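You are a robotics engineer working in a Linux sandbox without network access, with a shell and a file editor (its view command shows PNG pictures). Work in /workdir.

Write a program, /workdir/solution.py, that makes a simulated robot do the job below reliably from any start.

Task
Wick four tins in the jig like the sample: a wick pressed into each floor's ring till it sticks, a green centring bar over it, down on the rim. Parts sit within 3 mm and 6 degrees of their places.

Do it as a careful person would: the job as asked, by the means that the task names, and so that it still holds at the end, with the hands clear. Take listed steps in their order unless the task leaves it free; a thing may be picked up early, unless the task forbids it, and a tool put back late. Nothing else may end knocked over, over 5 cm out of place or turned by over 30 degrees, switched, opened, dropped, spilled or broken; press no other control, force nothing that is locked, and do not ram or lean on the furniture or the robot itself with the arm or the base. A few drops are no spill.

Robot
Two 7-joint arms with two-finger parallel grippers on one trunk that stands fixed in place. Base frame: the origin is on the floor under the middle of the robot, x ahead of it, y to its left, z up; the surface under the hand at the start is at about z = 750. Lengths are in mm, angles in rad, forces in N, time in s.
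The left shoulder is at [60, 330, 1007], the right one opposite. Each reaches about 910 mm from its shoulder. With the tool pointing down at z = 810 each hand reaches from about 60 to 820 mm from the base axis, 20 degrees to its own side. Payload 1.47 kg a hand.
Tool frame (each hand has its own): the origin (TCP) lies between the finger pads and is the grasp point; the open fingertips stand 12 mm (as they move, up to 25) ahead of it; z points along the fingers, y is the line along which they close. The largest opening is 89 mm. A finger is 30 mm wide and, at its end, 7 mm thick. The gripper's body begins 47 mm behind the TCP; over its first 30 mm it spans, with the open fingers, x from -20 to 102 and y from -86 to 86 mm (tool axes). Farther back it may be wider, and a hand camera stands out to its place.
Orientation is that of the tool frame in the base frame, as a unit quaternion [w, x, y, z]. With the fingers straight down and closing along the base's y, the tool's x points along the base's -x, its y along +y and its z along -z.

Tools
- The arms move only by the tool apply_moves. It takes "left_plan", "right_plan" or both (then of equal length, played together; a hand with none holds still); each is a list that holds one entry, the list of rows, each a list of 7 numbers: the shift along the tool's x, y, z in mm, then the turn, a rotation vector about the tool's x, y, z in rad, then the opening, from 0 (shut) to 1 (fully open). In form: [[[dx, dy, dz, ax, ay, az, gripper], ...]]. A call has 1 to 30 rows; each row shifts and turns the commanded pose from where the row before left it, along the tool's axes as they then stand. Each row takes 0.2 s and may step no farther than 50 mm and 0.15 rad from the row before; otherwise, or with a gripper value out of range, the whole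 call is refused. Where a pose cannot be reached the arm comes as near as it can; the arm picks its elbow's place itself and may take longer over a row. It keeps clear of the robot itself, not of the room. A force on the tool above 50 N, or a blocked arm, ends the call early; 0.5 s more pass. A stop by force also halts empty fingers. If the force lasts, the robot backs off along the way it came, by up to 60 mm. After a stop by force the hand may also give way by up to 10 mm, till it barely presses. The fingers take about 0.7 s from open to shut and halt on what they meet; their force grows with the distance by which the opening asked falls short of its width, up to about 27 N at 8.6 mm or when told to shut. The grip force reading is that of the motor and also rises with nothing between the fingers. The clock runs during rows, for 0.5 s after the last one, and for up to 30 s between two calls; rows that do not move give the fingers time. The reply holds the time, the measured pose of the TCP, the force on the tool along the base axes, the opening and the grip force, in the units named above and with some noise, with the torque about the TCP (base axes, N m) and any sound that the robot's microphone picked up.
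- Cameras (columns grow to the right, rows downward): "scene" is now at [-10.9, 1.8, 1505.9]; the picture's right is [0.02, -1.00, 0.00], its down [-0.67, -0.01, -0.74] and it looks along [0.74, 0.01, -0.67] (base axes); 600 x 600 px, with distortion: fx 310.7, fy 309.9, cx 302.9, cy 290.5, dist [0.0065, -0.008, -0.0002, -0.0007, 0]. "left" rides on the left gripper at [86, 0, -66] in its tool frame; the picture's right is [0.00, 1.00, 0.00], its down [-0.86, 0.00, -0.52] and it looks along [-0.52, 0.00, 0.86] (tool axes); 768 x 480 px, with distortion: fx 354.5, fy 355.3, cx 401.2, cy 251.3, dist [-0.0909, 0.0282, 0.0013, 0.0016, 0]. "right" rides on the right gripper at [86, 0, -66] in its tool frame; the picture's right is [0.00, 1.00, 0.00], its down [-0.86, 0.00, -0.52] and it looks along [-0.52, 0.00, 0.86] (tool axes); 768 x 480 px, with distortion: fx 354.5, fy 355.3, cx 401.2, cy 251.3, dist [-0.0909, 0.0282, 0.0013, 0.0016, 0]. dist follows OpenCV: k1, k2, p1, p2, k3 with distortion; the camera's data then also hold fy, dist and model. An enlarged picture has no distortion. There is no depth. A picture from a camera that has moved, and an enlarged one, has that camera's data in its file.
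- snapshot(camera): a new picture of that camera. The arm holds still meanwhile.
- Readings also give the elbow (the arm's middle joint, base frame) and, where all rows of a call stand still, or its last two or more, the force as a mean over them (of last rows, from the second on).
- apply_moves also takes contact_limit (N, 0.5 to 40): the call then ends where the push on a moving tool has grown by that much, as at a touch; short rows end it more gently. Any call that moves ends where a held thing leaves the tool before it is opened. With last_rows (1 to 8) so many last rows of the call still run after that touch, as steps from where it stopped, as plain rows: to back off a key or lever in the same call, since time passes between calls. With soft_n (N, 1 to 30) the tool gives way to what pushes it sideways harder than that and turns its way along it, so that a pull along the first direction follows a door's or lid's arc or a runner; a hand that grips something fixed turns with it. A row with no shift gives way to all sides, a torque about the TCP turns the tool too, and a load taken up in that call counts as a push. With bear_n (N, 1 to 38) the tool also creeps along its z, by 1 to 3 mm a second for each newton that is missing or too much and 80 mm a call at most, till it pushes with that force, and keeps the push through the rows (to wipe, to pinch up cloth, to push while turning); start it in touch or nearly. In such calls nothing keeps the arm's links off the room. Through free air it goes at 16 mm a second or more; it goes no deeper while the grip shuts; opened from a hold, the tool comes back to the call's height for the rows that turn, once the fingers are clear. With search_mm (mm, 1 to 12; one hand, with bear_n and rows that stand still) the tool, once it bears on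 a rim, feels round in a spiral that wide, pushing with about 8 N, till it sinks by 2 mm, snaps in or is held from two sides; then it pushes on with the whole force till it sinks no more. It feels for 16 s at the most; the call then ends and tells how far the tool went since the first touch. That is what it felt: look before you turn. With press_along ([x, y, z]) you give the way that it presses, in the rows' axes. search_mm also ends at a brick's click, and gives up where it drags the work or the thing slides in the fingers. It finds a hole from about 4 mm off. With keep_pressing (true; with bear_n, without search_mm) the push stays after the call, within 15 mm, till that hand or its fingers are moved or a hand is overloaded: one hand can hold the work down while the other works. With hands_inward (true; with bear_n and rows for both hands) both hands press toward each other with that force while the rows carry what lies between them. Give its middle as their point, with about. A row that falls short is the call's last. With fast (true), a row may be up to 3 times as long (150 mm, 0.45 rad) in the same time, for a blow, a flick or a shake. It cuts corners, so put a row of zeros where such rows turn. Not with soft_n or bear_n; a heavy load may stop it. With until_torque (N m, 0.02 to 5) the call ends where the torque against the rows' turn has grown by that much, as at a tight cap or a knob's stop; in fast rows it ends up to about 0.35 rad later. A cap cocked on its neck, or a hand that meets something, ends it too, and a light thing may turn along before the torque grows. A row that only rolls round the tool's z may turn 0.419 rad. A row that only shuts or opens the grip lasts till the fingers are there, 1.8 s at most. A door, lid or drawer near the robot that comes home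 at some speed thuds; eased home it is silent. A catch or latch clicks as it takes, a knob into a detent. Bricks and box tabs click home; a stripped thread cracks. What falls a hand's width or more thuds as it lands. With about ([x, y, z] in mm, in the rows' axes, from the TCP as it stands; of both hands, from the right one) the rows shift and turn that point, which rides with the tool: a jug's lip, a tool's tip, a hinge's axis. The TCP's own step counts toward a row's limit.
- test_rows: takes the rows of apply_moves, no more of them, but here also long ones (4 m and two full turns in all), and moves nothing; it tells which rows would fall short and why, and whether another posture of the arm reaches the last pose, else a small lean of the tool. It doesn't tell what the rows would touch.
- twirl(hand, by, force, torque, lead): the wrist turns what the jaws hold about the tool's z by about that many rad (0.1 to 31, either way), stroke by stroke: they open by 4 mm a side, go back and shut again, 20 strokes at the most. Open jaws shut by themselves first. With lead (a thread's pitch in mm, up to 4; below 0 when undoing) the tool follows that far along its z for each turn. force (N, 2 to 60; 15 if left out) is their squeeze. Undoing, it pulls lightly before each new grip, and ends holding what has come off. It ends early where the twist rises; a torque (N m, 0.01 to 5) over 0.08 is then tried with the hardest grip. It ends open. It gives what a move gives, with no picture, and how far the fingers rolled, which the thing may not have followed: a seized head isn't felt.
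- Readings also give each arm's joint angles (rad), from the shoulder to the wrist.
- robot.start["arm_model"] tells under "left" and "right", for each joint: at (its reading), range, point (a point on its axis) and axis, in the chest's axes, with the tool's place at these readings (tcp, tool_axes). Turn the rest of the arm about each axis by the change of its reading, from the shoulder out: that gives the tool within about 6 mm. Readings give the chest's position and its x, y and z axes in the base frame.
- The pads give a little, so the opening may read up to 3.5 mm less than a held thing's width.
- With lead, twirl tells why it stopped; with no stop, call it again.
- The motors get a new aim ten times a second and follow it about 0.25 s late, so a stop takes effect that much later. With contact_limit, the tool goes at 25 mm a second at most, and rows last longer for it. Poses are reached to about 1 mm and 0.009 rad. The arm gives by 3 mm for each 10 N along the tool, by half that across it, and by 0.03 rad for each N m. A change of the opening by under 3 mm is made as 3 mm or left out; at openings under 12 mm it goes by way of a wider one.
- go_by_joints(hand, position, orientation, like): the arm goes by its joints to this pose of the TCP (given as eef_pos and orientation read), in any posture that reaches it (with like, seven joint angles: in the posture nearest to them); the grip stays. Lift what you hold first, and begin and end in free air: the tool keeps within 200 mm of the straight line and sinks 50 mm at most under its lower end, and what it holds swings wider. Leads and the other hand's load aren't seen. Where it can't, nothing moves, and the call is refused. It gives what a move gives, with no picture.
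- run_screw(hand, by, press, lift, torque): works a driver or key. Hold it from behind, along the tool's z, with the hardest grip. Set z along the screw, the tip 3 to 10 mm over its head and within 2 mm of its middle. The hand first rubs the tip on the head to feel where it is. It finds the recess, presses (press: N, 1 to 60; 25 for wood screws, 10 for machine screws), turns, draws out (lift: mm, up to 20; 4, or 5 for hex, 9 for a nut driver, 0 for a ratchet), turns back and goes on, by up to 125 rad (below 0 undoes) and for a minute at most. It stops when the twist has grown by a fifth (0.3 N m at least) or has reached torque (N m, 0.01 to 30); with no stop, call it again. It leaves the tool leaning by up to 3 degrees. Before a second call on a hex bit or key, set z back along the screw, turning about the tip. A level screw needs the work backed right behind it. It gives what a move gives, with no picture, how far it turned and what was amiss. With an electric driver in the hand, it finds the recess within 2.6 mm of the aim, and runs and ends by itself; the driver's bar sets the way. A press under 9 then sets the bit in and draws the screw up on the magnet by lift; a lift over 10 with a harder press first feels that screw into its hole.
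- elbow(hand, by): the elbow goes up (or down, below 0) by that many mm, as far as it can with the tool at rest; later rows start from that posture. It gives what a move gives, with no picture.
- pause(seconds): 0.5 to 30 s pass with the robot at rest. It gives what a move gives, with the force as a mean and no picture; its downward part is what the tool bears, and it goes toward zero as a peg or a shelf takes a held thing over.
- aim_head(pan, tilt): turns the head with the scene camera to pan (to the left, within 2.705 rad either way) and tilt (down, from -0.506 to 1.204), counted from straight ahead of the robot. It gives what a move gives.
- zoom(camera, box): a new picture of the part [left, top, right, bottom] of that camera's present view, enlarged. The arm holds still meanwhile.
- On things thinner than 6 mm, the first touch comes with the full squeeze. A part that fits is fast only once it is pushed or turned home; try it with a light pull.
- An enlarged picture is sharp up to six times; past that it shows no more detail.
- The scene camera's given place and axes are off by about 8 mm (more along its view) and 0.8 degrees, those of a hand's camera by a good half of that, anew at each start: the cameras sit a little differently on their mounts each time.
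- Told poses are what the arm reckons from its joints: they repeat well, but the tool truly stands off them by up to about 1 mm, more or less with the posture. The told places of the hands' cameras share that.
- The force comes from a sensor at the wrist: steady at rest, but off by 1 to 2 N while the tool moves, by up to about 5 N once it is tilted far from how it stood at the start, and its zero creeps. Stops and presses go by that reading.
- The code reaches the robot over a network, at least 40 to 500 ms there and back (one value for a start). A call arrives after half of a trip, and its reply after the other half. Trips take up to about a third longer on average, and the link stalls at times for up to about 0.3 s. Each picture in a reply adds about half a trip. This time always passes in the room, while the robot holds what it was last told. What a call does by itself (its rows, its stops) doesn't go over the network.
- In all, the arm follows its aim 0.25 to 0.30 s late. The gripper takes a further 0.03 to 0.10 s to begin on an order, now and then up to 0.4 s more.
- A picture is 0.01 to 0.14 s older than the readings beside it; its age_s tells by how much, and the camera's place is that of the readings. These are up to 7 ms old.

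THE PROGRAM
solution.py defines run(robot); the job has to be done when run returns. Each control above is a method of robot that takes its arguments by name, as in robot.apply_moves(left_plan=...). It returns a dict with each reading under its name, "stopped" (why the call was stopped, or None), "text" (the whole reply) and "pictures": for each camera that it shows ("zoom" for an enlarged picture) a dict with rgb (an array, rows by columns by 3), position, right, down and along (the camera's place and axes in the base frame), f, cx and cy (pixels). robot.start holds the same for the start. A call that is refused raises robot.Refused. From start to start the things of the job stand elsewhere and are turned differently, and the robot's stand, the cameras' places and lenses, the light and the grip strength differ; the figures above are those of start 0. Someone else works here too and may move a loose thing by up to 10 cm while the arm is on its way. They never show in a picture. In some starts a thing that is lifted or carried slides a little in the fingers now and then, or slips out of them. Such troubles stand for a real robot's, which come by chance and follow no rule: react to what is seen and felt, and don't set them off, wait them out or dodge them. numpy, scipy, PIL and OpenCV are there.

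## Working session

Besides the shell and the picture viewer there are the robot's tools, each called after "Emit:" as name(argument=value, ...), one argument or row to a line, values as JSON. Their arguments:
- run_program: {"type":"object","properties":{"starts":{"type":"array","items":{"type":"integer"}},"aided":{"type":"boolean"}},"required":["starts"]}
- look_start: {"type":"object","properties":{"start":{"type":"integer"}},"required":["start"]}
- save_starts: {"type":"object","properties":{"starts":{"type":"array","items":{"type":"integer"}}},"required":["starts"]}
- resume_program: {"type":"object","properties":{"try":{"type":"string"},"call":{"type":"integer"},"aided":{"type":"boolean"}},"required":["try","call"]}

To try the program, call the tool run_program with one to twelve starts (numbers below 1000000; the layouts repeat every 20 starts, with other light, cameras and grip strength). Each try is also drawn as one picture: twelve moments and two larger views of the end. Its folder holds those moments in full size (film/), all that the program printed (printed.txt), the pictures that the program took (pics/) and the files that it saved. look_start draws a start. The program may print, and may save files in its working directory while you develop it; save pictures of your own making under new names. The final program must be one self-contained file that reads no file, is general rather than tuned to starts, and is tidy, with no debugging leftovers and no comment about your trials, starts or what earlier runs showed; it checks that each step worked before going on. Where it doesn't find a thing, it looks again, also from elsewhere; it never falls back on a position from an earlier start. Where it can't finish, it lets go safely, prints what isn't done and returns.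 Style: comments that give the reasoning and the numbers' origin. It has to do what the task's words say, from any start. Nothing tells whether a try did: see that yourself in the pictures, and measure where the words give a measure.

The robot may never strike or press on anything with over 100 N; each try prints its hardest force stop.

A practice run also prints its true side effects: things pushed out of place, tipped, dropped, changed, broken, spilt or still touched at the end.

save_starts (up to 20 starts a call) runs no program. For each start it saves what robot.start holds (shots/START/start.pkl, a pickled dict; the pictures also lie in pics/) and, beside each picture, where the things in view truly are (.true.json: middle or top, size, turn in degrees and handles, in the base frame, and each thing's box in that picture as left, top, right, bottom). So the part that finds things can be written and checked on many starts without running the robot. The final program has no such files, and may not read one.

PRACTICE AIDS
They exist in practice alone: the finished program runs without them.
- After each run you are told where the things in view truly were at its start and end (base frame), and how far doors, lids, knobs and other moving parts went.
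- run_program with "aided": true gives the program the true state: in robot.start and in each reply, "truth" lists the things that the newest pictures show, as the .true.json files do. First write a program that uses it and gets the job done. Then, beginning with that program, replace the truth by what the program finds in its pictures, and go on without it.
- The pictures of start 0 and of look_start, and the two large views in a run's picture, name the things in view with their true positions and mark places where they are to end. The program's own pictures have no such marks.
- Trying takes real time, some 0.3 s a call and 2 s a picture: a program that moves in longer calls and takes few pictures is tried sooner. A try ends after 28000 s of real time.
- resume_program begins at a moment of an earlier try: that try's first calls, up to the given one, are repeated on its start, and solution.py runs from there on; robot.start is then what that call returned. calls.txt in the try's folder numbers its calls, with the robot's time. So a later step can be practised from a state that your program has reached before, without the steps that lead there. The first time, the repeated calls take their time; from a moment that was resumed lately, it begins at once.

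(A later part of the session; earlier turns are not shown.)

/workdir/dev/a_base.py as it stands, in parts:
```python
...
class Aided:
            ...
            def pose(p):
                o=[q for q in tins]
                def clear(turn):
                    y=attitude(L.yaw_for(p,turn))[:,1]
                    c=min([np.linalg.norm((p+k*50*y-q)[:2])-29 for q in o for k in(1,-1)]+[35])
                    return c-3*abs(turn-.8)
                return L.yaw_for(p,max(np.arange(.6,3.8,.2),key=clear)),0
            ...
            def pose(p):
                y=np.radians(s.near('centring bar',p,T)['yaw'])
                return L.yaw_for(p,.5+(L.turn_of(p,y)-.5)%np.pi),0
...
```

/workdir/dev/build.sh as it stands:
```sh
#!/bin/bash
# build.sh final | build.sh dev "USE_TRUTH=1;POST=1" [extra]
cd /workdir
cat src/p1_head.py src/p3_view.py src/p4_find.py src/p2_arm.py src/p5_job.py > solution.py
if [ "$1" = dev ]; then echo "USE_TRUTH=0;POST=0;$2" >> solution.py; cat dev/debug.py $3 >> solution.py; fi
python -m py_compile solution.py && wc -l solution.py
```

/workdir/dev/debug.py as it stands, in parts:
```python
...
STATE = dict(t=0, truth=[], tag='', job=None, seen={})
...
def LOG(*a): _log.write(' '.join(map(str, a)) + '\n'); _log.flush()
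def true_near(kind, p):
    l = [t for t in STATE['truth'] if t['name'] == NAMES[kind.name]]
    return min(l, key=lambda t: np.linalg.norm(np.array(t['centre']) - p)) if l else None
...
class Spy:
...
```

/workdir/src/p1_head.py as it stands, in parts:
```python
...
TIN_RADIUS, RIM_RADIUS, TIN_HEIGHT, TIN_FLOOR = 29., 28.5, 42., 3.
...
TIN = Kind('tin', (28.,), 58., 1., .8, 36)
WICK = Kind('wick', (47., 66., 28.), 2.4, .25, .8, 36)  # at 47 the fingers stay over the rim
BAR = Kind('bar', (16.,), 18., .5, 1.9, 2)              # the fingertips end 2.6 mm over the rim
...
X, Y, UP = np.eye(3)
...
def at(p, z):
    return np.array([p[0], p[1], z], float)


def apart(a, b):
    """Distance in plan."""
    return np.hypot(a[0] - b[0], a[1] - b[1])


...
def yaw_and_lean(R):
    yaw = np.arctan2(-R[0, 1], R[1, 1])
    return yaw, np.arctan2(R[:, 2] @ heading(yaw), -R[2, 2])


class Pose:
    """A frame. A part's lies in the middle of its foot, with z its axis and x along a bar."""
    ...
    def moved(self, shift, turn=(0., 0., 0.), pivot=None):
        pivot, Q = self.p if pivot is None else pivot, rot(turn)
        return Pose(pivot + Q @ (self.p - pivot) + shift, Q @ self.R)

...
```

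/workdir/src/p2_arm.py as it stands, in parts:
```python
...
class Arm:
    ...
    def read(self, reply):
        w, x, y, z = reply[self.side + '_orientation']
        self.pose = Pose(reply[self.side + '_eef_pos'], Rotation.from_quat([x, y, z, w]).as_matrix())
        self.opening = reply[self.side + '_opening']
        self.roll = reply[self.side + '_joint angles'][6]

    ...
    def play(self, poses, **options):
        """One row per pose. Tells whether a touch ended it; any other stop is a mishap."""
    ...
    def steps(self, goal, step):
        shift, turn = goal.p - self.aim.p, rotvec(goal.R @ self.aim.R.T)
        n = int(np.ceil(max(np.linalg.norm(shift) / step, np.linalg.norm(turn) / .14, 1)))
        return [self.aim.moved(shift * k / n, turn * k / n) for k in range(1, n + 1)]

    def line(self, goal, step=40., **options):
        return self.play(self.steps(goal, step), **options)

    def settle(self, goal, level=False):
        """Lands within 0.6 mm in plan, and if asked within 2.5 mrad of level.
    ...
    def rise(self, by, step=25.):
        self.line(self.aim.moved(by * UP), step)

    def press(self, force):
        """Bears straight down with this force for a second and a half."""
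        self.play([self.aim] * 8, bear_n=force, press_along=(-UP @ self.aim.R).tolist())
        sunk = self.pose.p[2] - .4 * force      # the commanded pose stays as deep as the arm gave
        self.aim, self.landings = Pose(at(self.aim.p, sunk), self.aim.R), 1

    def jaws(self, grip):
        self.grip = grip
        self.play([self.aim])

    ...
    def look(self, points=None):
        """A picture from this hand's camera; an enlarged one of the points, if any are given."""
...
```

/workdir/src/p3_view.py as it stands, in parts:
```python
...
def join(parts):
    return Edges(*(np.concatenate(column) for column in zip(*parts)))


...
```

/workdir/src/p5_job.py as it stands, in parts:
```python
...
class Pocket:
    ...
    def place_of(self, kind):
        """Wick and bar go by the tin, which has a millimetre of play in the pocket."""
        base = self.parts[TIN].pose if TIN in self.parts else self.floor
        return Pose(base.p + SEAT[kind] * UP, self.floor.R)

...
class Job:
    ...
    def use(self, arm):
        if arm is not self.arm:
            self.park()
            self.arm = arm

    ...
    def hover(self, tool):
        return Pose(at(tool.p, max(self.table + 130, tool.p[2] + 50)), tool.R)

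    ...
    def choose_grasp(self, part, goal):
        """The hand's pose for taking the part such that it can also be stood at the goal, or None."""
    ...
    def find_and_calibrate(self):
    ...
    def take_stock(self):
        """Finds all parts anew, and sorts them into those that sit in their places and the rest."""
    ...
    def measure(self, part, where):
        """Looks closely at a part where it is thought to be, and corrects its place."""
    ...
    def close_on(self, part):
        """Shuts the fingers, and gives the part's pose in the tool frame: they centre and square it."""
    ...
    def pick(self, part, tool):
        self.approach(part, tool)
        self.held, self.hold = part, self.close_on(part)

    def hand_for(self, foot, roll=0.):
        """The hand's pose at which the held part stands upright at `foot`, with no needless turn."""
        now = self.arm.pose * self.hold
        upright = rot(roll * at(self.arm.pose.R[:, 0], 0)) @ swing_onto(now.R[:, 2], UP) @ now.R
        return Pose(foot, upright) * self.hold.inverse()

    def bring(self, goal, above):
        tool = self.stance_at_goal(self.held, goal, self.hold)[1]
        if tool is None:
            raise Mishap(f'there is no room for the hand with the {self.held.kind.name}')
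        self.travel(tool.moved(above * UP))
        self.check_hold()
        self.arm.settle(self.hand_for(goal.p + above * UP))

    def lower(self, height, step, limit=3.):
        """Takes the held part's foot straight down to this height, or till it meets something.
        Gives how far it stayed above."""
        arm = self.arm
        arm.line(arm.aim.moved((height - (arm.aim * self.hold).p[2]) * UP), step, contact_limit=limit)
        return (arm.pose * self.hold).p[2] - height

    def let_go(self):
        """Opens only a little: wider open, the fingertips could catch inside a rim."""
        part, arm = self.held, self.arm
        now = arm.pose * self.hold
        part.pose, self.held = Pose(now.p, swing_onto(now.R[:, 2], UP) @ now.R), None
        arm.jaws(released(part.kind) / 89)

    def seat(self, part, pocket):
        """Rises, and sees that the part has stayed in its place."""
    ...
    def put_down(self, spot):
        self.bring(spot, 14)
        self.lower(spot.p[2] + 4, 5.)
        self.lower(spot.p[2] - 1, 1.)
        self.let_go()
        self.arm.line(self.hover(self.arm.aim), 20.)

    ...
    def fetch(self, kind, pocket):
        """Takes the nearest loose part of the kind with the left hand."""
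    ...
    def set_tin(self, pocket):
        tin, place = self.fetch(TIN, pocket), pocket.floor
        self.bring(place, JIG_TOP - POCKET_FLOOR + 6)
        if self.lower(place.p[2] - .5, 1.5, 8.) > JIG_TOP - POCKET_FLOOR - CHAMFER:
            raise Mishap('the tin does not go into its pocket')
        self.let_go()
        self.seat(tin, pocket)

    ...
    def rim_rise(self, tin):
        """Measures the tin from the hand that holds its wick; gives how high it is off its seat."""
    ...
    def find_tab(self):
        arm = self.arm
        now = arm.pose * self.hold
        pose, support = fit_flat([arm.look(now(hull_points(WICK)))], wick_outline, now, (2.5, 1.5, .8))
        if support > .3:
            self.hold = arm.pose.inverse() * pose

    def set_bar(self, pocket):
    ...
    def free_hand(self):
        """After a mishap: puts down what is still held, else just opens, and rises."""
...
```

```bash
cd /workdir && sed -n 150,202p runs/033_start9/log.txt | cut -c1-150; tail -42 runs/033_start9/log.txt | head -22 | cut -c1-150; ls runs/033_start9 runs/033_start9/film
```

```text
    #97 PIC check_hold
check_hold (0.0s): [wick [622.6 189.  809.2] tilt 0.4 err [-0.4  0.8 -0.8] truetilt 0] x=[-0.21  0.25  0.61 -0.01] sup=0.73
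hand_for (0.0s): [622.8 188.5 809. ] [622.3 188.2 873.7]
    #98 PIC measure tin in its pocket
measure tin in its pocket (0.0s): [tin [622.6 188.7 761. ] tilt 0.0 err [ 0.6  1.7 -1. ] truetilt 0] x=[-0.15  0.29  0.  ] sup=0.96
hand_for (0.0s): [622.6 188.7 766. ] [622.2 188.5 830.7]
    #99 l t=148.4 n=6 at=[622.3, 189.1, 830.2] F=[-0.2, -0.3, 0.2] op=2.4 J=[-2.3 -0.6  2.4  1.8  0.5  0.9 -2.6]  
    #100 l t=149.5 n=2 at=[622.9, 188.3, 831.2] F=[0.0, -0.1, -0.3] op=2.4 J=[-2.3 -0.6  2.4  1.8  0.5  0.9 -2.6]  
    #101 l t=150.6 n=2 at=[622.7, 188.5, 830.8] F=[0.1, -0.3, 0.1] op=2.4 J=[-2.3 -0.6  2.4  1.8  0.5  0.9 -2.6]  
    #102 l t=152.8 n=8 at=[622.7, 188.5, 828.5] F=[-0.6, 0.0, 2.7] op=2.4 J=[-2.3 -0.6  2.4  1.8  0.5  0.9 -2.6] {'bear_n': 1.5} 
    #103 l t=153.8 n=1 at=[622.3, 188.4, 827.4] F=[-0.1, -0.1, 0.0] op=15.9 J=[-2.3 -0.6  2.4  1.8  0.5  0.9 -2.6]  
press_in (0.0s): F 1.5 roll 0 over [ 0.1 -0.  -1.3] tilt [ 0.  -0.7] [wick [622.7 188.7 762.7] tilt 0.0 err [-0.3  0.7 -2.3] truetilt 0]
choose_grasp wick (0.0s): [623.1 188.8 829. ] turn 0.79 lean -0.00
    #104 l t=154.9 n=2 at=[621.8, 188.8, 874.1] F=[0.2, -0.3, -0.1] op=21.9 J=[-2.2 -0.6  2.4  1.7  0.4  1.  -2.6]  
    #105 l t=155.9 n=1 at=[623.2, 188.0, 878.9] F=[-0.3, 0.0, 0.0] op=21.9 J=[-2.3 -0.6  2.4  1.7  0.4  1.1 -2.6]  
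    #106 PIC measure wick where it was
measure wick where it was (0.0s): [wick [622.8 188.9 764. ] tilt 0.0 err [-0.2  0.9 -1. ] truetilt 0] x=[-0.32  0.07 -0.  ] sup=0.88
    #107 l t=156.9 n=1 at=[623.0, 189.0, 864.0] F=[0.8, -0.1, 0.3] op=21.9 J=[-2.3 -0.6  2.4  1.7  0.5  1.  -2.6]  
    #108 l t=159.0 n=2 at=[622.9, 189.6, 828.8] F=[-0.3, 0.0, 0.3] op=21.9 J=[-2.3 -0.7  2.4  1.7  0.5  1.  -2.7] {'contact_limit': 5} 
    #109 l t=160.0 n=1 at=[622.9, 189.3, 828.8] F=[0.4, -0.6, 0.3] op=2.4 J=[-2.3 -0.7  2.4  1.7  0.5  1.  -2.7]  
    #110 PIC rim_rise tin
rim_rise tin (0.0s): x=[ 0.22  0.71 -0.32] sup=0.85 [tin [622.9 189.5 760.7] tilt 0.0 err [ 0.9  1.5 -1.3] truetilt 0]
    #111 l t=161.0 n=1 at=[622.8, 188.0, 833.0] F=[0.2, -0.1, 0.2] op=2.4 J=[-2.3 -0.6  2.5  1.7  0.5  1.  -2.7]  
    #112 PIC rim_rise tin
rim_rise tin (0.0s): x=[ 0.19  0.64 -0.68] sup=0.85 [tin [622.8 189.4 760.3] tilt 0.0 err [ 0.8  1.4 -1.7] truetilt 0]
    #113 l t=162.4 n=3 at=[623.6, 188.5, 845.6] F=[0.2, -0.1, 0.1] op=2.4 J=[-2.3 -0.6  2.4  1.7  0.5  1.  -2.6]  
    #114 PIC find_tab
find_tab (0.0s): [wick [623.5 188.7 780.8] tilt 0.1 err [ 0.5  0.6 -1.2] truetilt 0] x=[0.17 0.2  0.  ] sup=0.57
    #115 PIC measure tin in its pocket
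measure tin in its pocket (0.0s): [tin [622.9 189.1 761. ] tilt 0.0 err [ 0.9  1.1 -1. ] truetilt 0] x=[0.25 0.38 0.  ] sup=0.84
hand_for (0.0s): [622.9 189.1 766. ] [623.  189.1 830.8]
    #116 l t=164.2 n=3 at=[623.2, 189.4, 830.7] F=[0.9, 0.3, 0.1] op=2.4 J=[-2.3 -0.6  2.4  1.7  0.5  1.  -2.7]  
    #117 l t=165.3 n=2 at=[623.4, 188.5, 830.9] F=[-0.1, -0.1, 0.1] op=2.4 J=[-2.3 -0.6  2.4  1.7  0.5  1.  -2.7]  
    #118 l t=166.3 n=2 at=[622.7, 189.1, 830.8] F=[0.0, 0.1, 0.0] op=2.4 J=[-2.3 -0.6  2.4  1.7  0.5  1.  -2.7]  
    #119 l t=168.6 n=8 at=[622.8, 188.6, 828.4] F=[-0.2, -0.2, 2.6] op=2.4 J=[-2.3 -0.6  2.4  1.7  0.5  1.  -2.7] {'bear_n': 1.5} 
    #120 l t=169.6 n=1 at=[622.4, 188.4, 827.2] F=[0.3, -0.1, 0.1] op=15.9 J=[-2.3 -0.6  2.4  1.7  0.5  1.  -2.7]  
press_in (0.0s): F 1.5 roll 0.0 over [-0.7 -0.8 -1.6] tilt [-2.5  0.9] [wick [622.2 188.3 762.4] tilt 0.1 err [-0.7  0.4 -2.6] truetilt 0]
choose_grasp wick (0.0s): [622.7 188.7 829. ] turn 0.79 lean 0.00
    #121 l t=170.9 n=1 at=[622.4, 188.4, 827.2] F=[0.3, -0.3, 0.0] op=2.4 J=[-2.3 -0.6  2.4  1.7  0.5  1.  -2.7]  
    #122 PIC rim_rise tin
rim_rise tin (0.0s): x=[ 0.09  0.25 -0.69] sup=0.85 [tin [623.  189.4 760.3] tilt 0.0 err [ 1.   1.4 -1.7] truetilt 0]
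    #123 l t=171.9 n=1 at=[622.9, 187.6, 831.7] F=[0.3, 0.0, -0.2] op=2.4 J=[-2.3 -0.6  2.4  1.7  0.5  1.  -2.7]  
    #124 PIC rim_rise tin
rim_rise tin (0.0s): x=[ 0.43 -0.74  3.22] sup=0.93 [tin [623.3 188.4 764.2] tilt 0.0 err [ 0.3  1.4 -1.8] truetilt 0]
    #125 l t=172.9 n=1 at=[621.6, 187.3, 827.3] F=[0.0, -0.1, 0.2] op=2.4 J=[-2.3 -0.6  2.4  1.7  0.5  1.  -2.7]  
    #126 l t=173.9 n=1 at=[622.6, 187.4, 827.4] F=[0.0, 0.0, 0.1] op=15.9 J=[-2.3 -0.6  2.4  1.7  0.5  1.  -2.7]  
    #127 l t=175.2 n=3 at=[622.3, 187.2, 878.7] F=[-0.1, -0.1, 0.1] op=15.9 J=[-2.3 -0.6  2.4  1.7  0.4  1.1 -2.6]  
    #128 PIC measure wick in its place
measure wick in its place (0.0s): [wick [622.4 187.6 764. ] tilt 0.0 err [-0.6  1.6 -1. ] truetilt 0] x=[-0.35 -0.45 -0.  ] sup=0.93
    #129 PIC measure tin in its pocket
measure tin in its pocket (0.0s): [tin [622.6 188.3 761. ] tilt 0.0 err [ 0.6  1.3 -1. ] truetilt 0] x=[-0.33 -0.8   0.  ] sup=0.95
set_wick (0.6s): 
choose_grasp wick (0.1s): [674.  -56.3 821.9] turn 0.60 lean 0.10
    #402 l t=549.0 n=4 at=[623.3, 187.9, 847.6] F=[0.0, -0.2, 0.1] op=2.4 J=[-2.  -1.1  1.7  1.6  1.1  1.4 -1.9]  
    #403 l t=550.1 n=1 at=[623.3, 187.9, 847.7] F=[-0.1, -0.1, 0.1] op=18.0 J=[-2.  -1.1  1.7  1.6  1.1  1.4 -1.9]  
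    #404 l t=551.1 n=2 at=[622.7, 187.7, 878.0] F=[0.0, 0.0, -0.1] op=18.0 J=[-1.9 -1.1  1.7  1.6  1.1  1.4 -1.8]  
    #405 l t=552.5 n=3 at=[528.6, 204.7, 874.3] F=[-0.1, 0.0, -0.3] op=18.0 J=[-1.6 -1.   1.5  2.   1.1  1.4 -2. ]  
    #406 l t=553.3 n=1 at=[528.3, 204.1, 861.5] F=[0.1, -0.5, -0.1] op=18.0 J=[-1.6 -1.1  1.6  2.   1.1  1.3 -2. ]  
    #407 l t=554.6 n=3 at=[528.4, 203.6, 847.0] F=[0.0, 0.2, 0.4] op=18.0 J=[-1.6 -1.1  1.6  2.1  1.1  1.3 -2. ]  
    #408 l t=555.8 n=1 at=[528.5, 203.8, 846.9] F=[0.0, -0.1, 0.4] op=2.4 J=[-1.6 -1.1  1.6  2.1  1.1  1.3 -2. ]  
    #409 PIC rim_rise tin
rim_rise tin (0.0s): x=[-0.44  0.46 -0.17] sup=0.73 [tin [528.4 204.2 760.8] tilt 0.0 err [-0.6  1.2 -1.2] truetilt 0]
    #410 l t=557.0 n=2 at=[529.0, 204.0, 851.4] F=[0.2, -0.1, -0.1] op=2.4 J=[-1.6 -1.1  1.6  2.1  1.1  1.3 -2. ]  
    #411 PIC rim_rise tin
rim_rise tin (0.0s): x=[-0.54  0.64 -0.29] sup=0.74 [tin [528.3 204.4 760.7] tilt 0.0 err [-0.7  1.4 -1.3] truetilt 0]
    #412 l t=558.6 n=4 at=[529.1, 204.0, 847.8] F=[0.1, -0.1, 0.1] op=2.4 J=[-1.6 -1.1  1.6  2.1  1.1  1.3 -2. ]  
    #413 l t=559.7 n=1 at=[529.1, 204.0, 847.8] F=[0.2, 0.1, 0.2] op=18.0 J=[-1.6 -1.1  1.6  2.1  1.1  1.3 -2. ]  
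    #414 l t=560.8 n=2 at=[528.1, 204.4, 877.5] F=[-0.1, 0.3, 0.3] op=18.0 J=[-1.6 -1.   1.5  2.   1.1  1.4 -2. ]  
    #415 l t=562.4 n=5 at=[607.8, 95.3, 873.2] F=[0.1, 1.0, 0.2] op=18.0 J=[-1.8 -1.1  1.7  1.5  1.1  1.4 -1.8]  
    #416 l t=563.2 n=1 at=[608.0, 95.4, 862.0] F=[-0.1, 0.4, 0.3] op=18.0 J=[-1.8 -1.1  1.7  1.6  1.1  1.4 -1.8]  
    #417 l t=564.6 n=3 at=[607.5, 94.2, 846.6] F=[0.0, 0.1, 0.2] op=18.0 J=[-1.8 -1.1  1.8  1.6  1.1  1.4 -1.8]  
    #418 l t=565.7 n=2 at=[607.6, 94.0, 847.6] F=[0.1, 0.0, 0.2] op=18.0 J=[-1.8 -1.1  1.8  1.6  1.1  1.4 -1.8]  
    #419 l t=566.7 n=2 at=[607.5, 94.2, 847.2] F=[0.2, 0.3, 0.2] op=18.0 J=[-1.8 -1.1  1.8  1.6  1.1  1.4 -1.8]  
    #420 l t=567.8 n=2 at=[607.6, 94.4, 846.9] F=[0.1, 0.2, 0.4] op=18.0 J=[-1.8 -1.1  1.8  1.6  1.1  1.4 -1.8]  
    #421 l t=568.8 n=1 at=[607.6, 94.5, 846.8] F=[0.1, 0.2, 0.2] op=2.4 J=[-1.8 -1.1  1.8  1.6  1.1  1.4 -1.8]  
runs/033_start9:
calls.txt
film
film.png
log.txt
meta.jsonl
pics
printed.txt
solution.py

runs/033_start9/film:
00_0s.png
01_29s.png
02_57s.png
03_89s.png
04_112s.png
05_146s.png
06_184s.png
07_229s.png
08_283s.png
09_392s.png
10_489s.png
11_583s.png
```

```bash
cd /workdir && cat > dev/x2.py <<'EOF'

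# ---- experiment: press without any pull, then tilt the tin to see whether the wick stays on its floor
def tilt_test(job, pocket):
    tin, arm = pocket.parts[TIN], job.left
    wick = pocket.parts.pop(WICK)
    tool = job.choose_grasp(tin, pocket.floor)
    job.pick(tin, tool)
    arm.rise(90, 15.); up = arm.aim
    arm.play(arm.steps(up.moved(0, .35 * up.R[:, 1]), 40.)); arm.play(arm.steps(up.moved(0, .7 * up.R[:, 1]), 40.))
    arm.look(); t, w = true_near(TIN, arm.pose.p), true_near(WICK, arm.pose.p)
    arm.line(up); job.bring(pocket.floor, 16); job.lower(pocket.floor.p[2] - .5, 1.5, 8.); job.let_go(); arm.rise(80)
    pocket.parts[WICK] = wick
    return ('S' if abs(t['tilt'] - w['tilt']) < 3 else '-') + f"({t['tilt']},{w['tilt']})"

def run(robot):
    spy = Spy(robot); job = Job(spy); STATE['job'] = job; Job.find_parts = truth_parts
    try:
        job.arm = job.right; job.use(job.left); job.find_and_calibrate(); job.take_stock(); arm = job.left
        for pocket in job.pockets: job.set_tin(pocket)
        notes = []
        for pocket, force in zip(job.pockets, FORCES):
            wick = job.fetch(WICK, pocket); job.bring(pocket.place_of(WICK), TIN_HEIGHT - TIN_FLOOR + 6)
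            job.measure(pocket.parts[TIN], 'in its pocket'); foot = pocket.place_of(WICK).p
            arm.settle(job.hand_for(foot + 2 * UP), level=True)
            arm.press(force); r = robot.pause(seconds=.5)
            notes.append(f"F{force} {np.array(r['left_force'])} z{(arm.pose * job.hold).p[2] - foot[2]:.1f} lean{yaw_and_lean(arm.pose.R)[1]:.2f}")
            job.let_go(); job.loose.remove(wick); pocket.parts[WICK] = wick; arm.line(job.hover(arm.aim), 20.)
        for pocket, note in zip(job.pockets, notes): print(note, tilt_test(job, pocket))
    except Exception:
        print(_tb.format_exc()[-500:]); LOG(_tb.format_exc())
EOF
dev/build.sh dev "FORCES=(1.5,2.5,4,6)" dev/x2.py
```

```text
1260 solution.py
```

Emit:
run_program(
  starts=[19,9,2],
  aided=true,
)

```text
start 19: the program ran to its end; ended at 307 s after 226 calls; force stops 0; side effects: none; picture: runs/034_start19/film.png
truly, at the start (base frame, mm): wicking jig middle [515.0, 140.0, 761.0], turned -90.0 degrees; candle tin middle [331.0, 216.0, 771.0], turned -157.0 degrees; tabbed wick middle [523.0, -27.0, 796.0], turned -89.0 degrees; centring bar middle [369.0, 104.0, 758.0], turned 113.0 degrees; candle tin middle [489.0, 405.0, 771.0], turned -144.0 degrees; tabbed wick middle [524.0, -65.0, 796.0], turned -89.0 degrees; centring bar middle [365.0, -165.0, 758.0], turned 75.0 degrees; candle tin middle [482.0, 306.0, 771.0], turned -73.0 degrees; tabbed wick middle [524.0, -103.0, 796.0], turned -89.0 degrees; centring bar middle [427.0, -119.0, 758.0], turned 73.0 degrees; candle tin middle [393.0, 401.0, 771.0], turned 89.0 degrees; tabbed wick middle [525.0, -141.0, 796.0], turned -89.0 degrees; centring bar middle [404.0, -32.0, 758.0], turned 156.0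 degrees; wick plate middle [521.0, -84.0, 754.0], turned -89.0 degrees; sample board middle [735.0, 157.0, 793.0], turned -94.0 degrees; metal sheet middle [729.0, -138.0, 751.0], turned -93.0 degrees
truly, at the end (base frame, mm): wicking jig middle [514.0, 141.0, 761.0], turned -90.0 degrees; candle tin middle [563.0, 188.0, 783.0], turned -150.0 degrees; centring bar middle [369.0, 104.0, 758.0], turned 113.0 degrees; candle tin middle [467.0, 93.0, 783.0], turned 173.0 degrees; tabbed wick middle [467.0, 189.0, 803.0], turned -139.0 degrees; centring bar middle [365.0, -165.0, 758.0], turned 75.0 degrees; candle tin middle [467.0, 188.0, 783.0], turned -91.0 degrees; tabbed wick middle [562.0, 94.0, 803.0], turned -149.0 degrees; centring bar middle [427.0, -119.0, 758.0], turned 73.0 degrees; candle tin middle [562.0, 93.0, 783.0], turned 50.0 degrees; tabbed wick middle [468.0, 93.0, 803.0], turned -78.0 degrees; centring bar middle [404.0, -32.0, 758.0], turned 156.0 degrees; wick plate middle [521.0, -84.0, 754.0], turned -89.0 degrees; sample board middle [735.0, 157.0, 793.0], turned -94.0 degrees; candle jar middle [789.0, -51.0, 798.0], turned -20.0 degrees; metal sheet middle [729.0, -138.0, 751.0], turned -93.0 degrees
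truly, parts that move: spray button slides from 0 (shut) to 4 (open) mm: -0 at the start, -0 to -0 on the way, -0 at the end
F1.5 [ 0.3 -0.1  1.9] z-0.6 lean0.00 S(37,37)
F2.5 [-0.1  0.3  0.5] z-0.6 lean0.00 S(40,40)
F4 [-0.6  0.6  4.1] z-0.2 lean0.01 S(40,40)
F6 [-0.9  0.5  5.1] z-0.1 lean-0.01 S(40,40)

start 9: the program ran to its end; ended at 290 s after 210 calls; force stops 0; side effects: tin cup3 is still touched; picture: runs/034_start9/film.png
truly, at the start (base frame, mm): wicking jig middle [569.0, 148.0, 761.0], turned 171.0 degrees; candle tin middle [566.0, 308.0, 771.0], turned -92.0 degrees; tabbed wick middle [675.0, -19.0, 796.0], turned -88.0 degrees; centring bar middle [570.0, -31.0, 758.0], turned 105.0 degrees; candle tin middle [545.0, 412.0, 771.0], turned -118.0 degrees; tabbed wick middle [676.0, -57.0, 796.0], turned -88.0 degrees; centring bar middle [596.0, -129.0, 758.0], turned 127.0 degrees; candle tin middle [673.0, 344.0, 771.0], turned 138.0 degrees; tabbed wick middle [677.0, -95.0, 796.0], turned -88.0 degrees; centring bar middle [526.0, -155.0, 758.0], turned -68.0 degrees; candle tin middle [647.0, 483.0, 771.0], turned 18.0 degrees; tabbed wick middle [678.0, -133.0, 796.0], turned -88.0 degrees; centring bar middle [660.0, -196.0, 758.0], turned -172.0 degrees
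truly, at the end (base frame, mm): wicking jig middle [569.0, 148.0, 761.0], turned 171.0 degrees; candle tin middle [624.0, 188.0, 783.0], turned -103.0 degrees; tabbed wick middle [625.0, 188.0, 803.0], turned -56.0 degrees; centring bar middle [570.0, -31.0, 758.0], turned 105.0 degrees; candle tin middle [530.0, 203.0, 783.0], turned -139.0 degrees; tabbed wick middle [531.0, 204.0, 803.0], turned -60.0 degrees; centring bar middle [596.0, -129.0, 758.0], turned 127.0 degrees; candle tin middle [596.0, 91.0, 876.0], turned 113.0 degrees; tabbed wick middle [607.0, 94.0, 893.0], turned -60.0 degrees; centring bar middle [526.0, -155.0, 758.0], turned -68.0 degrees; candle tin middle [515.0, 108.0, 783.0], turned -15.0 degrees; tabbed wick middle [516.0, 108.0, 803.0], turned -58.0 degrees; centring bar middle [660.0, -196.0, 758.0], turned -172.0 degrees; wick plate middle [673.0, -76.0, 754.0], turned -88.0 degrees; sample board middle [802.0, 207.0, 793.0], turned -88.0 degrees; candle jar middle [939.0, -51.0, 798.0], turned -20.0 degrees
truly, parts that move: spray button slides from 0 (shut) to 4 (open) mm: -0 at the start, -0 to -0 on the way, -0 at the end
F1.5 [ 0.8 -0.2  2.5] z0.0 lean0.06 S(38,38)
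F2.5 [-0.8 -0.2  2.6] z0.1 lean0.10 S(40,40)
                         ~~~~~~~~~^^^^^^^^^^^^^
  File "solution.py", line 1239, in tilt_test
    arm.play(arm.steps(up.moved(0, .35 * up.R[:, 1]), 40.)); arm.play(arm.steps(up.moved(0, .7 * up.R[:, 1]), 40.))
                                                             ~~~~~~~~^^^^^^^^^^^^^^^^^^^^^^^^^^^^^^^^^^^^^^^^^^^^^^
  File "solution.py", line 539, in play
    raise Mishap(f'the {self.side} arm ' + (stop.split(';')[0] if stop else 'fell short'))
<run_path>.Mishap: the left arm fell short

start 2: the program ran to its end; ended at 302 s after 225 calls; force stops 0; side effects: none; picture: runs/034_start2/film.png
truly, at the start (base frame, mm): wicking jig middle [572.0, 201.0, 761.0], turned -92.0 degrees; candle tin middle [584.0, 506.0, 771.0], turned -136.0 degrees; tabbed wick middle [690.0, -3.0, 796.0], turned -96.0 degrees; centring bar middle [598.0, -72.0, 758.0], turned 97.0 degrees; candle tin middle [610.0, 391.0, 771.0], turned -38.0 degrees; tabbed wick middle [687.0, -41.0, 796.0], turned -96.0 degrees; centring bar middle [513.0, -78.0, 758.0], turned 25.0 degrees; candle tin middle [495.0, 359.0, 771.0], turned -10.0 degrees; tabbed wick middle [683.0, -78.0, 796.0], turned -96.0 degrees; centring bar middle [468.0, 32.0, 758.0], turned -94.0 degrees; candle tin middle [696.0, 530.0, 771.0], turned 116.0 degrees; tabbed wick middle [679.0, -116.0, 796.0], turned -96.0 degrees; centring bar middle [555.0, 9.0, 758.0], turned -8.0 degrees; wick plate middle [682.0, -59.0, 754.0], turned -96.0 degrees
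truly, at the end (base frame, mm): wicking jig middle [572.0, 201.0, 761.0], turned -92.0 degrees; candle tin middle [618.0, 152.0, 783.0], turned -171.0 degrees; centring bar middle [598.0, -72.0, 758.0], turned 97.0 degrees; candle tin middle [526.0, 250.0, 783.0], turned -45.0 degrees; tabbed wick middle [527.0, 250.0, 803.0], turned -47.0 degrees; centring bar middle [513.0, -78.0, 758.0], turned 25.0 degrees; candle tin middle [621.0, 246.0, 783.0], turned -20.0 degrees; tabbed wick middle [636.0, 164.0, 799.0], turned -50.0 degrees; centring bar middle [468.0, 32.0, 758.0], turned -94.0 degrees; candle tin middle [523.0, 155.0, 783.0], turned 82.0 degrees; tabbed wick middle [542.0, 167.0, 800.0], turned -47.0 degrees; centring bar middle [555.0, 9.0, 758.0], turned -8.0 degrees; wick plate middle [682.0, -59.0, 754.0], turned -96.0 degrees; sample board middle [868.0, 244.0, 793.0], turned -86.0 degrees
truly, parts that move: spray button slides from 0 (shut) to 4 (open) mm: -0 at the start, -0 to -0 on the way, -0 at the end
F1.5 [-0.6  0.3  2.8] z-0.4 lean0.05 S(40,40)
F2.5 [-1.   0.2  2.7] z-1.1 lean0.10 S(40,40)
F4 [-1.1  0.2  3.8] z-3.2 lean0.16 -(40,79)
F6 [-2.4  1.7  7.3] z-2.0 lean0.25 -(40,76)
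```

```bash
cd /workdir && cat > dev/x2.py <<'EOF'

# ---- experiment: several ways of pressing and testing, each judged by tilting the tin
def tilt_test(job, pocket):
    tin, arm = pocket.parts[TIN], job.left
    wick = pocket.parts.pop(WICK)
    tool = job.choose_grasp(tin, pocket.floor)
    job.pick(tin, tool)
    arm.rise(90, 25.); up = arm.aim
    arm.play([up.moved(0, a * up.R[:, 1]) for a in np.linspace(.14, .7, 5)])
    arm.look(); t, w = true_near(TIN, arm.pose.p), true_near(WICK, arm.pose.p)
    arm.line(up); arm.settle(job.hand_for(pocket.floor.p + 16 * UP)); job.lower(pocket.floor.p[2] - .5, 2.5, 8.); job.let_go(); job.seat(tin, pocket)
    wick.pose = pocket.place_of(WICK)
    pocket.parts[WICK] = wick
    return abs(t['tilt'] - w['tilt']) < 3

def lift_test(job, pocket, by=2.8):
    arm, tin = job.left, pocket.parts[TIN]
    before = job.rim_rise(tin); start = arm.pose.p
    arm.line(Pose(start + by * UP, arm.aim.R))
    return '+' if job.rim_rise(tin)[2] - before[2] > (arm.pose.p[2] - start[2]) / 2 else '-', start

def trial(job, pocket, how, wick):
    arm, tin = job.left, pocket.parts[TIN]
    job.measure(tin, 'in its pocket'); foot = pocket.place_of(WICK).p; note = how
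    arm.settle(job.hand_for(foot + (1.2 if how == 'N' else 2) * UP), level=True)
    if how != 'N': arm.press(1.5)
    if how in 'BC':
        r, start = lift_test(job, pocket); note += r
        if how == 'B': arm.line(Pose(at(arm.aim.p, start[2] + .2), arm.aim.R))
        else: arm.press(1.5)
    job.let_go()
    if how == 'R':
        job.close_on(wick); r, start = lift_test(job, pocket, 3.5); note += r
        arm.line(Pose(at(arm.aim.p, start[2] + .4), arm.aim.R)); arm.jaws(.18)
    job.seat(wick, pocket)
    if how == 'D':
        job.measure(tin, 'in its pocket')
        job.set_bar(pocket); bar = pocket.parts.pop(BAR); job.loose.append(bar)
        tool = job.choose_grasp(bar, pocket.place_of(BAR)) if 0 else Pose(at(arm.aim.p, pocket.place_of(BAR).p[2] + 34), arm.aim.R)
        arm.line(tool, 20.); arm.settle(tool); job.held, job.hold = bar, job.close_on(bar); arm.rise(55, 5.)
        first = min((f for f in job.first_places if f.kind is BAR and all(apart(f.pose.p, b.pose.p) > 20 for b in job.loose if b is not bar)), key=lambda f: apart(f.pose.p, job.jig.p))
        job.put_down(first.pose)
    return note

def run(robot):
    spy = Spy(robot); job = Job(spy); STATE['job'] = job; Job.find_parts = truth_parts
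    try:
        job.arm = job.right; job.use(job.left); job.find_and_calibrate(); job.take_stock(); arm = job.left
        for pocket in job.pockets: job.set_tin(pocket)
    except Exception:
        print(_tb.format_exc()[-500:]); return
    for pocket, plan in zip(job.pockets, PLANS):
        notes = []
        try:
            wick = job.fetch(WICK, pocket); job.bring(pocket.place_of(WICK), TIN_HEIGHT - TIN_FLOOR + 6)
            for k, how in enumerate(plan):
                note = trial(job, pocket, how, wick)
                ok = tilt_test(job, pocket); notes.append(note + (':S' if ok else ':x'))
                if not ok or k == len(plan) - 1: break
                job.pick(wick, job.choose_grasp(wick, pocket.place_of(WICK))); a = arm.aim
                arm.play([a.moved(2 * a.R[:, 1]), a.moved(3 * a.R[:, 1] + UP), a.moved(2 * UP), a.moved(14 * UP)])
                notes[-1] += '!' if job.rim_rise(pocket.parts[TIN])[2] > 3 else ''
                job.find_tab()
        except Exception as e:
            notes.append(str(e)[:60]); LOG(_tb.format_exc()); job.free_hand()
        print(' '.join(notes))
EOF
dev/build.sh dev "PLANS=('ABCDRABCDN','BCDRABCDAN','CDRABCDRBN','DRABCDRCDN')" dev/x2.py
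```

```text
1296 solution.py
```

Emit:
run_program(
  starts=[19],
  aided=true,
)

```text
start 19: the program ran to its end; ended at 58 s after 38 calls; force stops 0; side effects: none; picture: runs/035_start19/film.png
truly, at the start (base frame, mm): wicking jig middle [515.0, 140.0, 761.0], turned -90.0 degrees; candle tin middle [331.0, 216.0, 771.0], turned -157.0 degrees; tabbed wick middle [523.0, -27.0, 796.0], turned -89.0 degrees; centring bar middle [369.0, 104.0, 758.0], turned 113.0 degrees; candle tin middle [489.0, 405.0, 771.0], turned -144.0 degrees; tabbed wick middle [524.0, -65.0, 796.0], turned -89.0 degrees; centring bar middle [365.0, -165.0, 758.0], turned 75.0 degrees; candle tin middle [482.0, 306.0, 771.0], turned -73.0 degrees; tabbed wick middle [524.0, -103.0, 796.0], turned -89.0 degrees; centring bar middle [427.0, -119.0, 758.0], turned 73.0 degrees; candle tin middle [393.0, 401.0, 771.0], turned 89.0 degrees; tabbed wick middle [525.0, -141.0, 796.0], turned -89.0 degrees; centring bar middle [404.0, -32.0, 758.0], turned 156.0 degrees; wick plate middle [521.0, -84.0, 754.0], turned -89.0 degrees; sample board middle [735.0, 157.0, 793.0], turned -94.0 degrees; metal sheet middle [729.0, -138.0, 751.0], turned -93.0 degrees
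truly, at the end (base frame, mm): wicking jig middle [515.0, 140.0, 761.0], turned -90.0 degrees; candle tin middle [396.0, 279.0, 771.0], turned -152.0 degrees; tabbed wick middle [523.0, -27.0, 796.0], turned -89.0 degrees; centring bar middle [369.0, 104.0, 758.0], turned 113.0 degrees; tabbed wick middle [524.0, -65.0, 796.0], turned -89.0 degrees; centring bar middle [365.0, -165.0, 758.0], turned 75.0 degrees; tabbed wick middle [524.0, -103.0, 796.0], turned -89.0 degrees; centring bar middle [427.0, -119.0, 758.0], turned 73.0 degrees; tabbed wick middle [525.0, -141.0, 796.0], turned -89.0 degrees; centring bar middle [404.0, -32.0, 758.0], turned 156.0 degrees; wick plate middle [521.0, -84.0, 754.0], turned -89.0 degrees; sample board middle [735.0, 157.0, 793.0], turned -94.0 degrees; record card middle [698.0, 464.0, 751.0], turned -88.0 degrees
truly, parts that move: spray button slides from 0 (shut) to 4 (open) mm: -0 at the start, -0 to -0 on the way, -0 at the end
^^^^^^^^^^^
  File "solution.py", line 891, in pick
    self.approach(part, tool)
    ~~~~~~~~~~~~~^^^^^^^^^^^^
  File "solution.py", line 874, in approach
    self.measure(part, 'between the fingers')
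    ~~~~~~~~~~~~^^^^^^^^^^^^^^^^^^^^^^^^^^^^^
  File "solution.py", line 1173, in g
    try: r = f(self, *a, **k)
             ~^^^^^^^^^^^^^^^
  File "solution.py", line 837, in measure
    raise Mishap(f'the {part.kind.name} is not {where}')
<run_path>.Mishap: the tin is not between the fingers
```

```bash
cd /workdir && python - <<'EOF'
s=open('dev/x2.py').read()
s=s.replace("        for pocket in job.pockets: job.set_tin(pocket)\n","        for pocket in job.pockets: retry(job, lambda: job.set_tin(pocket))\n")
s=s.replace("def run(robot):","""def retry(job, f):
    try: return f()
    except Mishap: job.free_hand(); job.take_stock(); return f()

def run(robot):""")
s=s.replace("wick = job.fetch(WICK, pocket); job.bring","wick = retry(job, lambda: job.fetch(WICK, pocket)); job.bring")
s=s.replace("job.set_bar(pocket); bar","retry(job, lambda: job.set_bar(pocket)); bar")
open('dev/x2.py','w').write(s)
EOF
dev/build.sh dev "PLANS=('ABCDRABCDN','BCDRABCDAN','CDRABCDRBN','DRABCDRCDN')" dev/x2.py
```

```text
1300 solution.py
```

Emit:
run_program(
  starts=[19],
  aided=true,
)

```text
start 19: the program ran to its end; ended at 243 s after 184 calls; force stops 0; side effects: none; picture: runs/036_start19/film.png
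truly, at the start (base frame, mm): wicking jig middle [515.0, 140.0, 761.0], turned -90.0 degrees; candle tin middle [331.0, 216.0, 771.0], turned -157.0 degrees; tabbed wick middle [523.0, -27.0, 796.0], turned -89.0 degrees; centring bar middle [369.0, 104.0, 758.0], turned 113.0 degrees; candle tin middle [489.0, 405.0, 771.0], turned -144.0 degrees; tabbed wick middle [524.0, -65.0, 796.0], turned -89.0 degrees; centring bar middle [365.0, -165.0, 758.0], turned 75.0 degrees; candle tin middle [482.0, 306.0, 771.0], turned -73.0 degrees; tabbed wick middle [524.0, -103.0, 796.0], turned -89.0 degrees; centring bar middle [427.0, -119.0, 758.0], turned 73.0 degrees; candle tin middle [393.0, 401.0, 771.0], turned 89.0 degrees; tabbed wick middle [525.0, -141.0, 796.0], turned -89.0 degrees; centring bar middle [404.0, -32.0, 758.0], turned 156.0 degrees; wick plate middle [521.0, -84.0, 754.0], turned -89.0 degrees; sample board middle [735.0, 157.0, 793.0], turned -94.0 degrees; metal sheet middle [729.0, -138.0, 751.0], turned -93.0 degrees
truly, at the end (base frame, mm): wicking jig middle [553.0, 113.0, 761.0], turned -91.0 degrees; candle tin middle [602.0, 160.0, 783.0], turned -153.0 degrees; tabbed wick middle [622.0, 171.0, 800.0], turned -138.0 degrees; centring bar middle [361.0, 121.0, 758.0], turned 144.0 degrees; candle tin middle [504.0, 67.0, 783.0], turned 177.0 degrees; tabbed wick middle [331.0, 217.0, 788.0], turned -139.0 degrees; centring bar middle [365.0, -165.0, 758.0], turned 75.0 degrees; candle tin middle [509.0, 154.0, 791.0], turned -152.0 degrees; tabbed wick middle [524.0, -103.0, 796.0], turned -89.0 degrees; centring bar middle [427.0, -119.0, 758.0], turned 73.0 degrees; candle tin middle [599.0, 65.0, 783.0], turned 49.0 degrees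; tabbed wick middle [525.0, -141.0, 796.0], turned -89.0 degrees; centring bar middle [404.0, -32.0, 758.0], turned 156.0 degrees; wick plate middle [521.0, -84.0, 754.0], turned -89.0 degrees; sample board middle [735.0, 157.0, 793.0], turned -94.0 degrees
truly, parts that move: spray button slides from 0 (shut) to 4 (open) mm: -0 at the start, -0 to -0 on the way, -0 at the end
A:x
the tin is not in its pocket
the tin is not in its pocket
the tin is not in its pocket
```

```bash
cd /workdir && grep -n "" runs/036_start19/log.txt | grep -v "PIC" | sed -n '/set_tin (/,$p' | awk '/choose_grasp wick/{f=1} f' | cut -c1-175 | head -64
```

```text
140:choose_grasp wick (0.1s): [523.7 -25.6 821.9] turn 2.07 lean 0.00
141:    #90 l t=132.3 n=13 at=[523.8, -25.2, 879.5] F=[0.1, 0.0, 0.1] op=22.8 J=[ 0.   0.6  0.8  1.7 -0.5  1.1 -0.8]  
143:measure wick where it was (0.0s): [wick [524.2 -25.  756.9] tilt 0.0 err [ 1.2  2.  -1.1] truetilt 0] x=[0.46 0.57 0.  ] sup=0.88
144:    #92 l t=133.2 n=1 at=[524.4, -24.9, 864.2] F=[0.2, -0.3, 0.1] op=22.8 J=[ 0.   0.6  0.8  1.7 -0.5  1.1 -0.8]  
145:    #93 l t=135.4 n=3 at=[524.5, -25.1, 822.3] F=[-0.2, 0.1, 0.3] op=22.8 J=[ 0.   0.7  0.7  1.7 -0.5  1.  -0.7] {'contact_limit': 5} 
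147:measure wick between the fingers (0.0s): [wick [524.1 -25.2 756.9] tilt 0.0 err [ 1.1  1.8 -1.1] truetilt 0] x=[-0.01 -0.13  0.  ] sup=0.84
148:    #95 l t=136.8 n=1 at=[524.6, -25.1, 822.3] F=[-0.1, -0.1, 0.2] op=2.3 J=[ 0.   0.7  0.7  1.7 -0.5  1.  -0.7]  
149:    #96 l t=137.8 n=1 at=[524.1, -24.7, 828.0] F=[-0.3, 0.2, 0.3] op=2.3 J=[ 0.   0.7  0.8  1.7 -0.6  1.  -0.7]  
150:    #97 l t=142.8 n=22 at=[563.3, 189.0, 874.1] F=[0.2, -0.1, 0.5] op=2.3 J=[-0.7  0.5  1.1  1.9 -0.5  1.  -2. ]  
152:check_hold (0.1s): [wick [565.6 191.2 804.5] tilt 1.6 err [ 2.8  2.7 -6.6] truetilt 0] x=[-2.13  0.64 -1.73 -0.03] sup=0.89
153:hand_for (0.0s): [563.5 189.6 808.9] [562.7 188.4 878.6]
154:    #99 l t=143.9 n=2 at=[563.1, 188.2, 878.3] F=[0.6, 0.0, -0.2] op=2.3 J=[-0.7  0.5  1.1  1.9 -0.5  1.  -2. ]  
156:measure tin in its pocket (0.0s): [tin [563.5 189.6 760.9] tilt 0.0 err [ 0.5  1.6 -1.1] truetilt 0] x=[-0.02  0.02 -0.  ] sup=1.00
157:hand_for (0.0s): [563.5 189.6 765.9] [562.7 188.4 835.6]
158:    #101 l t=145.8 n=6 at=[562.6, 188.6, 835.5] F=[0.0, 0.3, 0.3] op=2.3 J=[-0.6  0.6  1.   1.9 -0.6  1.  -2. ]  
159:    #102 l t=148.0 n=8 at=[563.2, 188.6, 831.2] F=[0.1, 0.2, 0.2] op=2.3 J=[-0.6  0.6  1.   1.9 -0.6  0.9 -2. ] {'bear_n': 1.5} 
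160:    #103 l t=149.0 n=1 at=[563.1, 188.6, 831.2] F=[0.2, 0.0, 0.2] op=15.8 J=[-0.6  0.6  1.   2.  -0.6  0.9 -2. ]  
161:    #104 l t=150.2 n=3 at=[563.2, 189.0, 882.2] F=[-0.4, -0.4, 0.3] op=15.8 J=[-0.7  0.5  1.1  1.9 -0.5  1.  -2. ]  
163:measure wick in its place (0.0s): [wick [562.4 188.9 763.9] tilt 0.0 err [ 0.4  1.9 -1.1] truetilt 0] x=[-1.45 -0.77 -0.  ] sup=0.93
164:choose_grasp tin (0.0s): [563.5 189.6 806.9] turn 0.79 lean 0.00
165:    #106 l t=151.7 n=1 at=[563.2, 189.5, 880.0] F=[-0.1, 0.1, 0.2] op=88.8 J=[-0.7  0.5  1.1  1.9 -0.5  1.  -2. ]  
167:measure tin where it was (0.0s): [tin [563.4 189.6 760.9] tilt 0.0 err [ 0.4  1.6 -1.1] truetilt 0] x=[-0.08  0.04  0.  ] sup=0.99
168:    #108 l t=152.6 n=1 at=[563.2, 189.0, 864.4] F=[0.2, 0.3, 0.4] op=88.8 J=[-0.6  0.5  1.   2.  -0.5  1.  -2. ]  
169:    #109 l t=155.4 n=3 at=[563.4, 189.1, 807.2] F=[-0.1, 0.2, 0.2] op=88.8 J=[-0.6  0.6  0.9  2.  -0.6  0.9 -1.9] {'contact_limit': 5} 
171:measure tin between the fingers (0.0s): [tin [563.8 189.4 760.9] tilt 0.0 err [ 0.8  1.4 -1.1] truetilt 0] x=[ 0.44 -0.25  0.  ] sup=0.99
172:    #111 l t=157.3 n=1 at=[563.5, 189.2, 807.5] F=[-0.1, 0.1, 0.3] op=58.1 J=[-0.6  0.6  0.9  2.  -0.6  0.9 -1.9]  
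173:    #112 l t=158.7 n=4 at=[562.8, 189.8, 897.2] F=[-0.1, 0.3, 0.2] op=58.1 J=[-0.7  0.5  1.1  1.9 -0.5  1.  -2. ]  
174:    #113 l t=160.4 n=5 at=[563.6, 189.5, 897.3] F=[-0.1, 0.3, -0.2] op=58.1 J=[-0.5  1.   1.   1.3 -0.2  1.7 -2.2]  
176:    #115 l t=162.1 n=5 at=[563.2, 190.2, 896.9] F=[0.4, 0.0, 0.0] op=58.1 J=[-0.7  0.5  1.1  1.9 -0.5  1.  -2. ]  
177:hand_for (0.0s): [563.2 188.8 776.9] [562.9 188.6 823.5]
178:    #116 l t=164.5 n=9 at=[563.5, 188.6, 823.4] F=[0.1, -0.1, 0.1] op=58.1 J=[-0.6  0.6  0.9  2.  -0.6  0.9 -1.9]  
179:    #117 l t=166.5 n=7 at=[562.9, 188.1, 806.8] F=[-1.6, -0.8, 0.9] op=58.1 J=[-0.6  0.6  0.9  2.  -0.6  0.9 -1.9] {'contact_limit': 8.0} 
180:lower (0.0s): over -0.2 [tin [563.1 188.1 760.2] tilt 0.2 err [ 0.2  1.2 -2.8] truetilt 2] x=[ 0.44 -0.25  0.  ] sup=0.99
181:    #118 l t=167.5 n=1 at=[563.4, 188.9, 806.8] F=[0.2, -0.1, 0.1] op=66.3 J=[-0.6  0.6  0.9  2.  -0.6  0.9 -1.9]  
182:    #119 l t=168.8 n=4 at=[563.7, 188.8, 879.1] F=[0.3, 0.6, 0.2] op=66.3 J=[-0.6  0.5  1.   1.9 -0.5  1.  -2. ]  
184:measure tin in its place (0.0s): [tin [564.7 189.8 760.2] tilt 0.0 err [ 1.7  1.8 -1.8] truetilt 0] x=[1.54 1.71 0.02] sup=0.98
185:choose_grasp wick (0.1s): [524.7 -63.6 821.9] turn 2.12 lean 0.00
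186:    #121 l t=173.2 n=18 at=[525.3, -63.2, 878.0] F=[0.2, 0.4, -0.1] op=22.4 J=[ 0.1  0.7  0.8  1.5 -0.5  1.1 -0.7]  
188:measure wick where it was (0.0s): [wick [524.5 -63.2 756.9] tilt 0.0 err [ 0.5  1.8 -1.1] truetilt 0] x=[-0.22  0.43  0.  ] sup=0.87
189:    #123 l t=174.2 n=1 at=[524.4, -63.2, 863.3] F=[0.3, -0.2, -0.1] op=22.4 J=[ 0.1  0.7  0.7  1.5 -0.5  1.1 -0.7]  
190:    #124 l t=176.4 n=3 at=[524.9, -63.0, 821.5] F=[0.0, 0.0, 0.3] op=22.4 J=[ 0.1  0.8  0.7  1.6 -0.6  1.  -0.7] {'contact_limit': 5} 
192:measure wick between the fingers (0.0s): [wick [524.5 -63.3 756.9] tilt 0.0 err [ 0.5  1.7 -1.1] truetilt 0] x=[ 0.07 -0.13  0.  ] sup=0.83
193:    #126 l t=177.7 n=1 at=[524.9, -63.0, 821.6] F=[0.0, 0.0, 0.4] op=2.3 J=[ 0.1  0.8  0.7  1.6 -0.6  1.  -0.7]  
194:    #127 l t=178.6 n=1 at=[524.5, -62.9, 827.2] F=[0.2, 0.6, 0.0] op=2.3 J=[ 0.1  0.8  0.7  1.6 -0.6  1.  -0.7]  
195:    #128 l t=183.6 n=22 at=[467.5, 189.3, 873.5] F=[-1.6, -1.9, 1.2] op=2.3 J=[-1.2  0.3  1.6  2.3 -0.4  0.9 -2. ]  
197:check_hold (0.1s): [wick [458.4 184.3 801.5] tilt 9.9 err [0.  0.6 2.9] truetilt 7] x=[0. 0. 0. 0.] sup=0.00
198:hand_for (0.0s): [468.  189.6 808.9] [466.2 188.3 881.7]
199:    #130 l t=185.1 n=3 at=[465.6, 187.5, 883.4] F=[-3.9, -2.6, 4.7] op=2.3 J=[-1.5  0.3  1.9  2.4 -0.5  0.8 -1.8]  
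200:    #131 l t=186.1 n=2 at=[465.5, 187.8, 882.6] F=[-3.8, -2.8, 4.3] op=2.3 J=[-1.5  0.3  1.9  2.4 -0.6  0.8 -1.8]  
201:    #132 l t=187.1 n=2 at=[465.5, 188.0, 882.4] F=[-3.6, -2.4, 4.9] op=2.3 J=[-1.5  0.3  1.9  2.4 -0.6  0.8 -1.8]  
202:    #133 l t=188.1 n=2 at=[466.2, 187.7, 881.9] F=[-3.5, -2.1, 3.6] op=2.3 J=[-1.4  0.3  1.9  2.4 -0.5  0.8 -1.8]  
203:    #134 l t=189.1 n=2 at=[466.2, 187.7, 881.8] F=[-3.6, -2.3, 3.5] op=2.3 J=[-1.4  0.3  1.9  2.4 -0.6  0.8 -1.8]  
204:    #135 l t=190.2 n=2 at=[466.3, 187.8, 881.8] F=[-3.2, -2.1, 3.8] op=2.3 J=[-1.4  0.3  1.9  2.4 -0.6  0.8 -1.8]  
206:!! measure tin in its pocket: the tin is not in its pocket x=[1.41 2.75 0.  ] sup=0.16
207:Traceback (most recent call last):
208:  File "solution.py", line 1291, in run
209:    note = trial(job, pocket, how, wick)
210:  File "solution.py", line 1254, in trial
211:    job.measure(tin, 'in its pocket'); foot = pocket.place_of(WICK).p; note = how
212:    ~~~~~~~~~~~^^^^^^^^^^^^^^^^^^^^^^
213:  File "solution.py", line 1173, in g
214:    try: r = f(self, *a, **k)
215:             ~^^^^^^^^^^^^^^^
216:  File "solution.py", line 837, in measure
```

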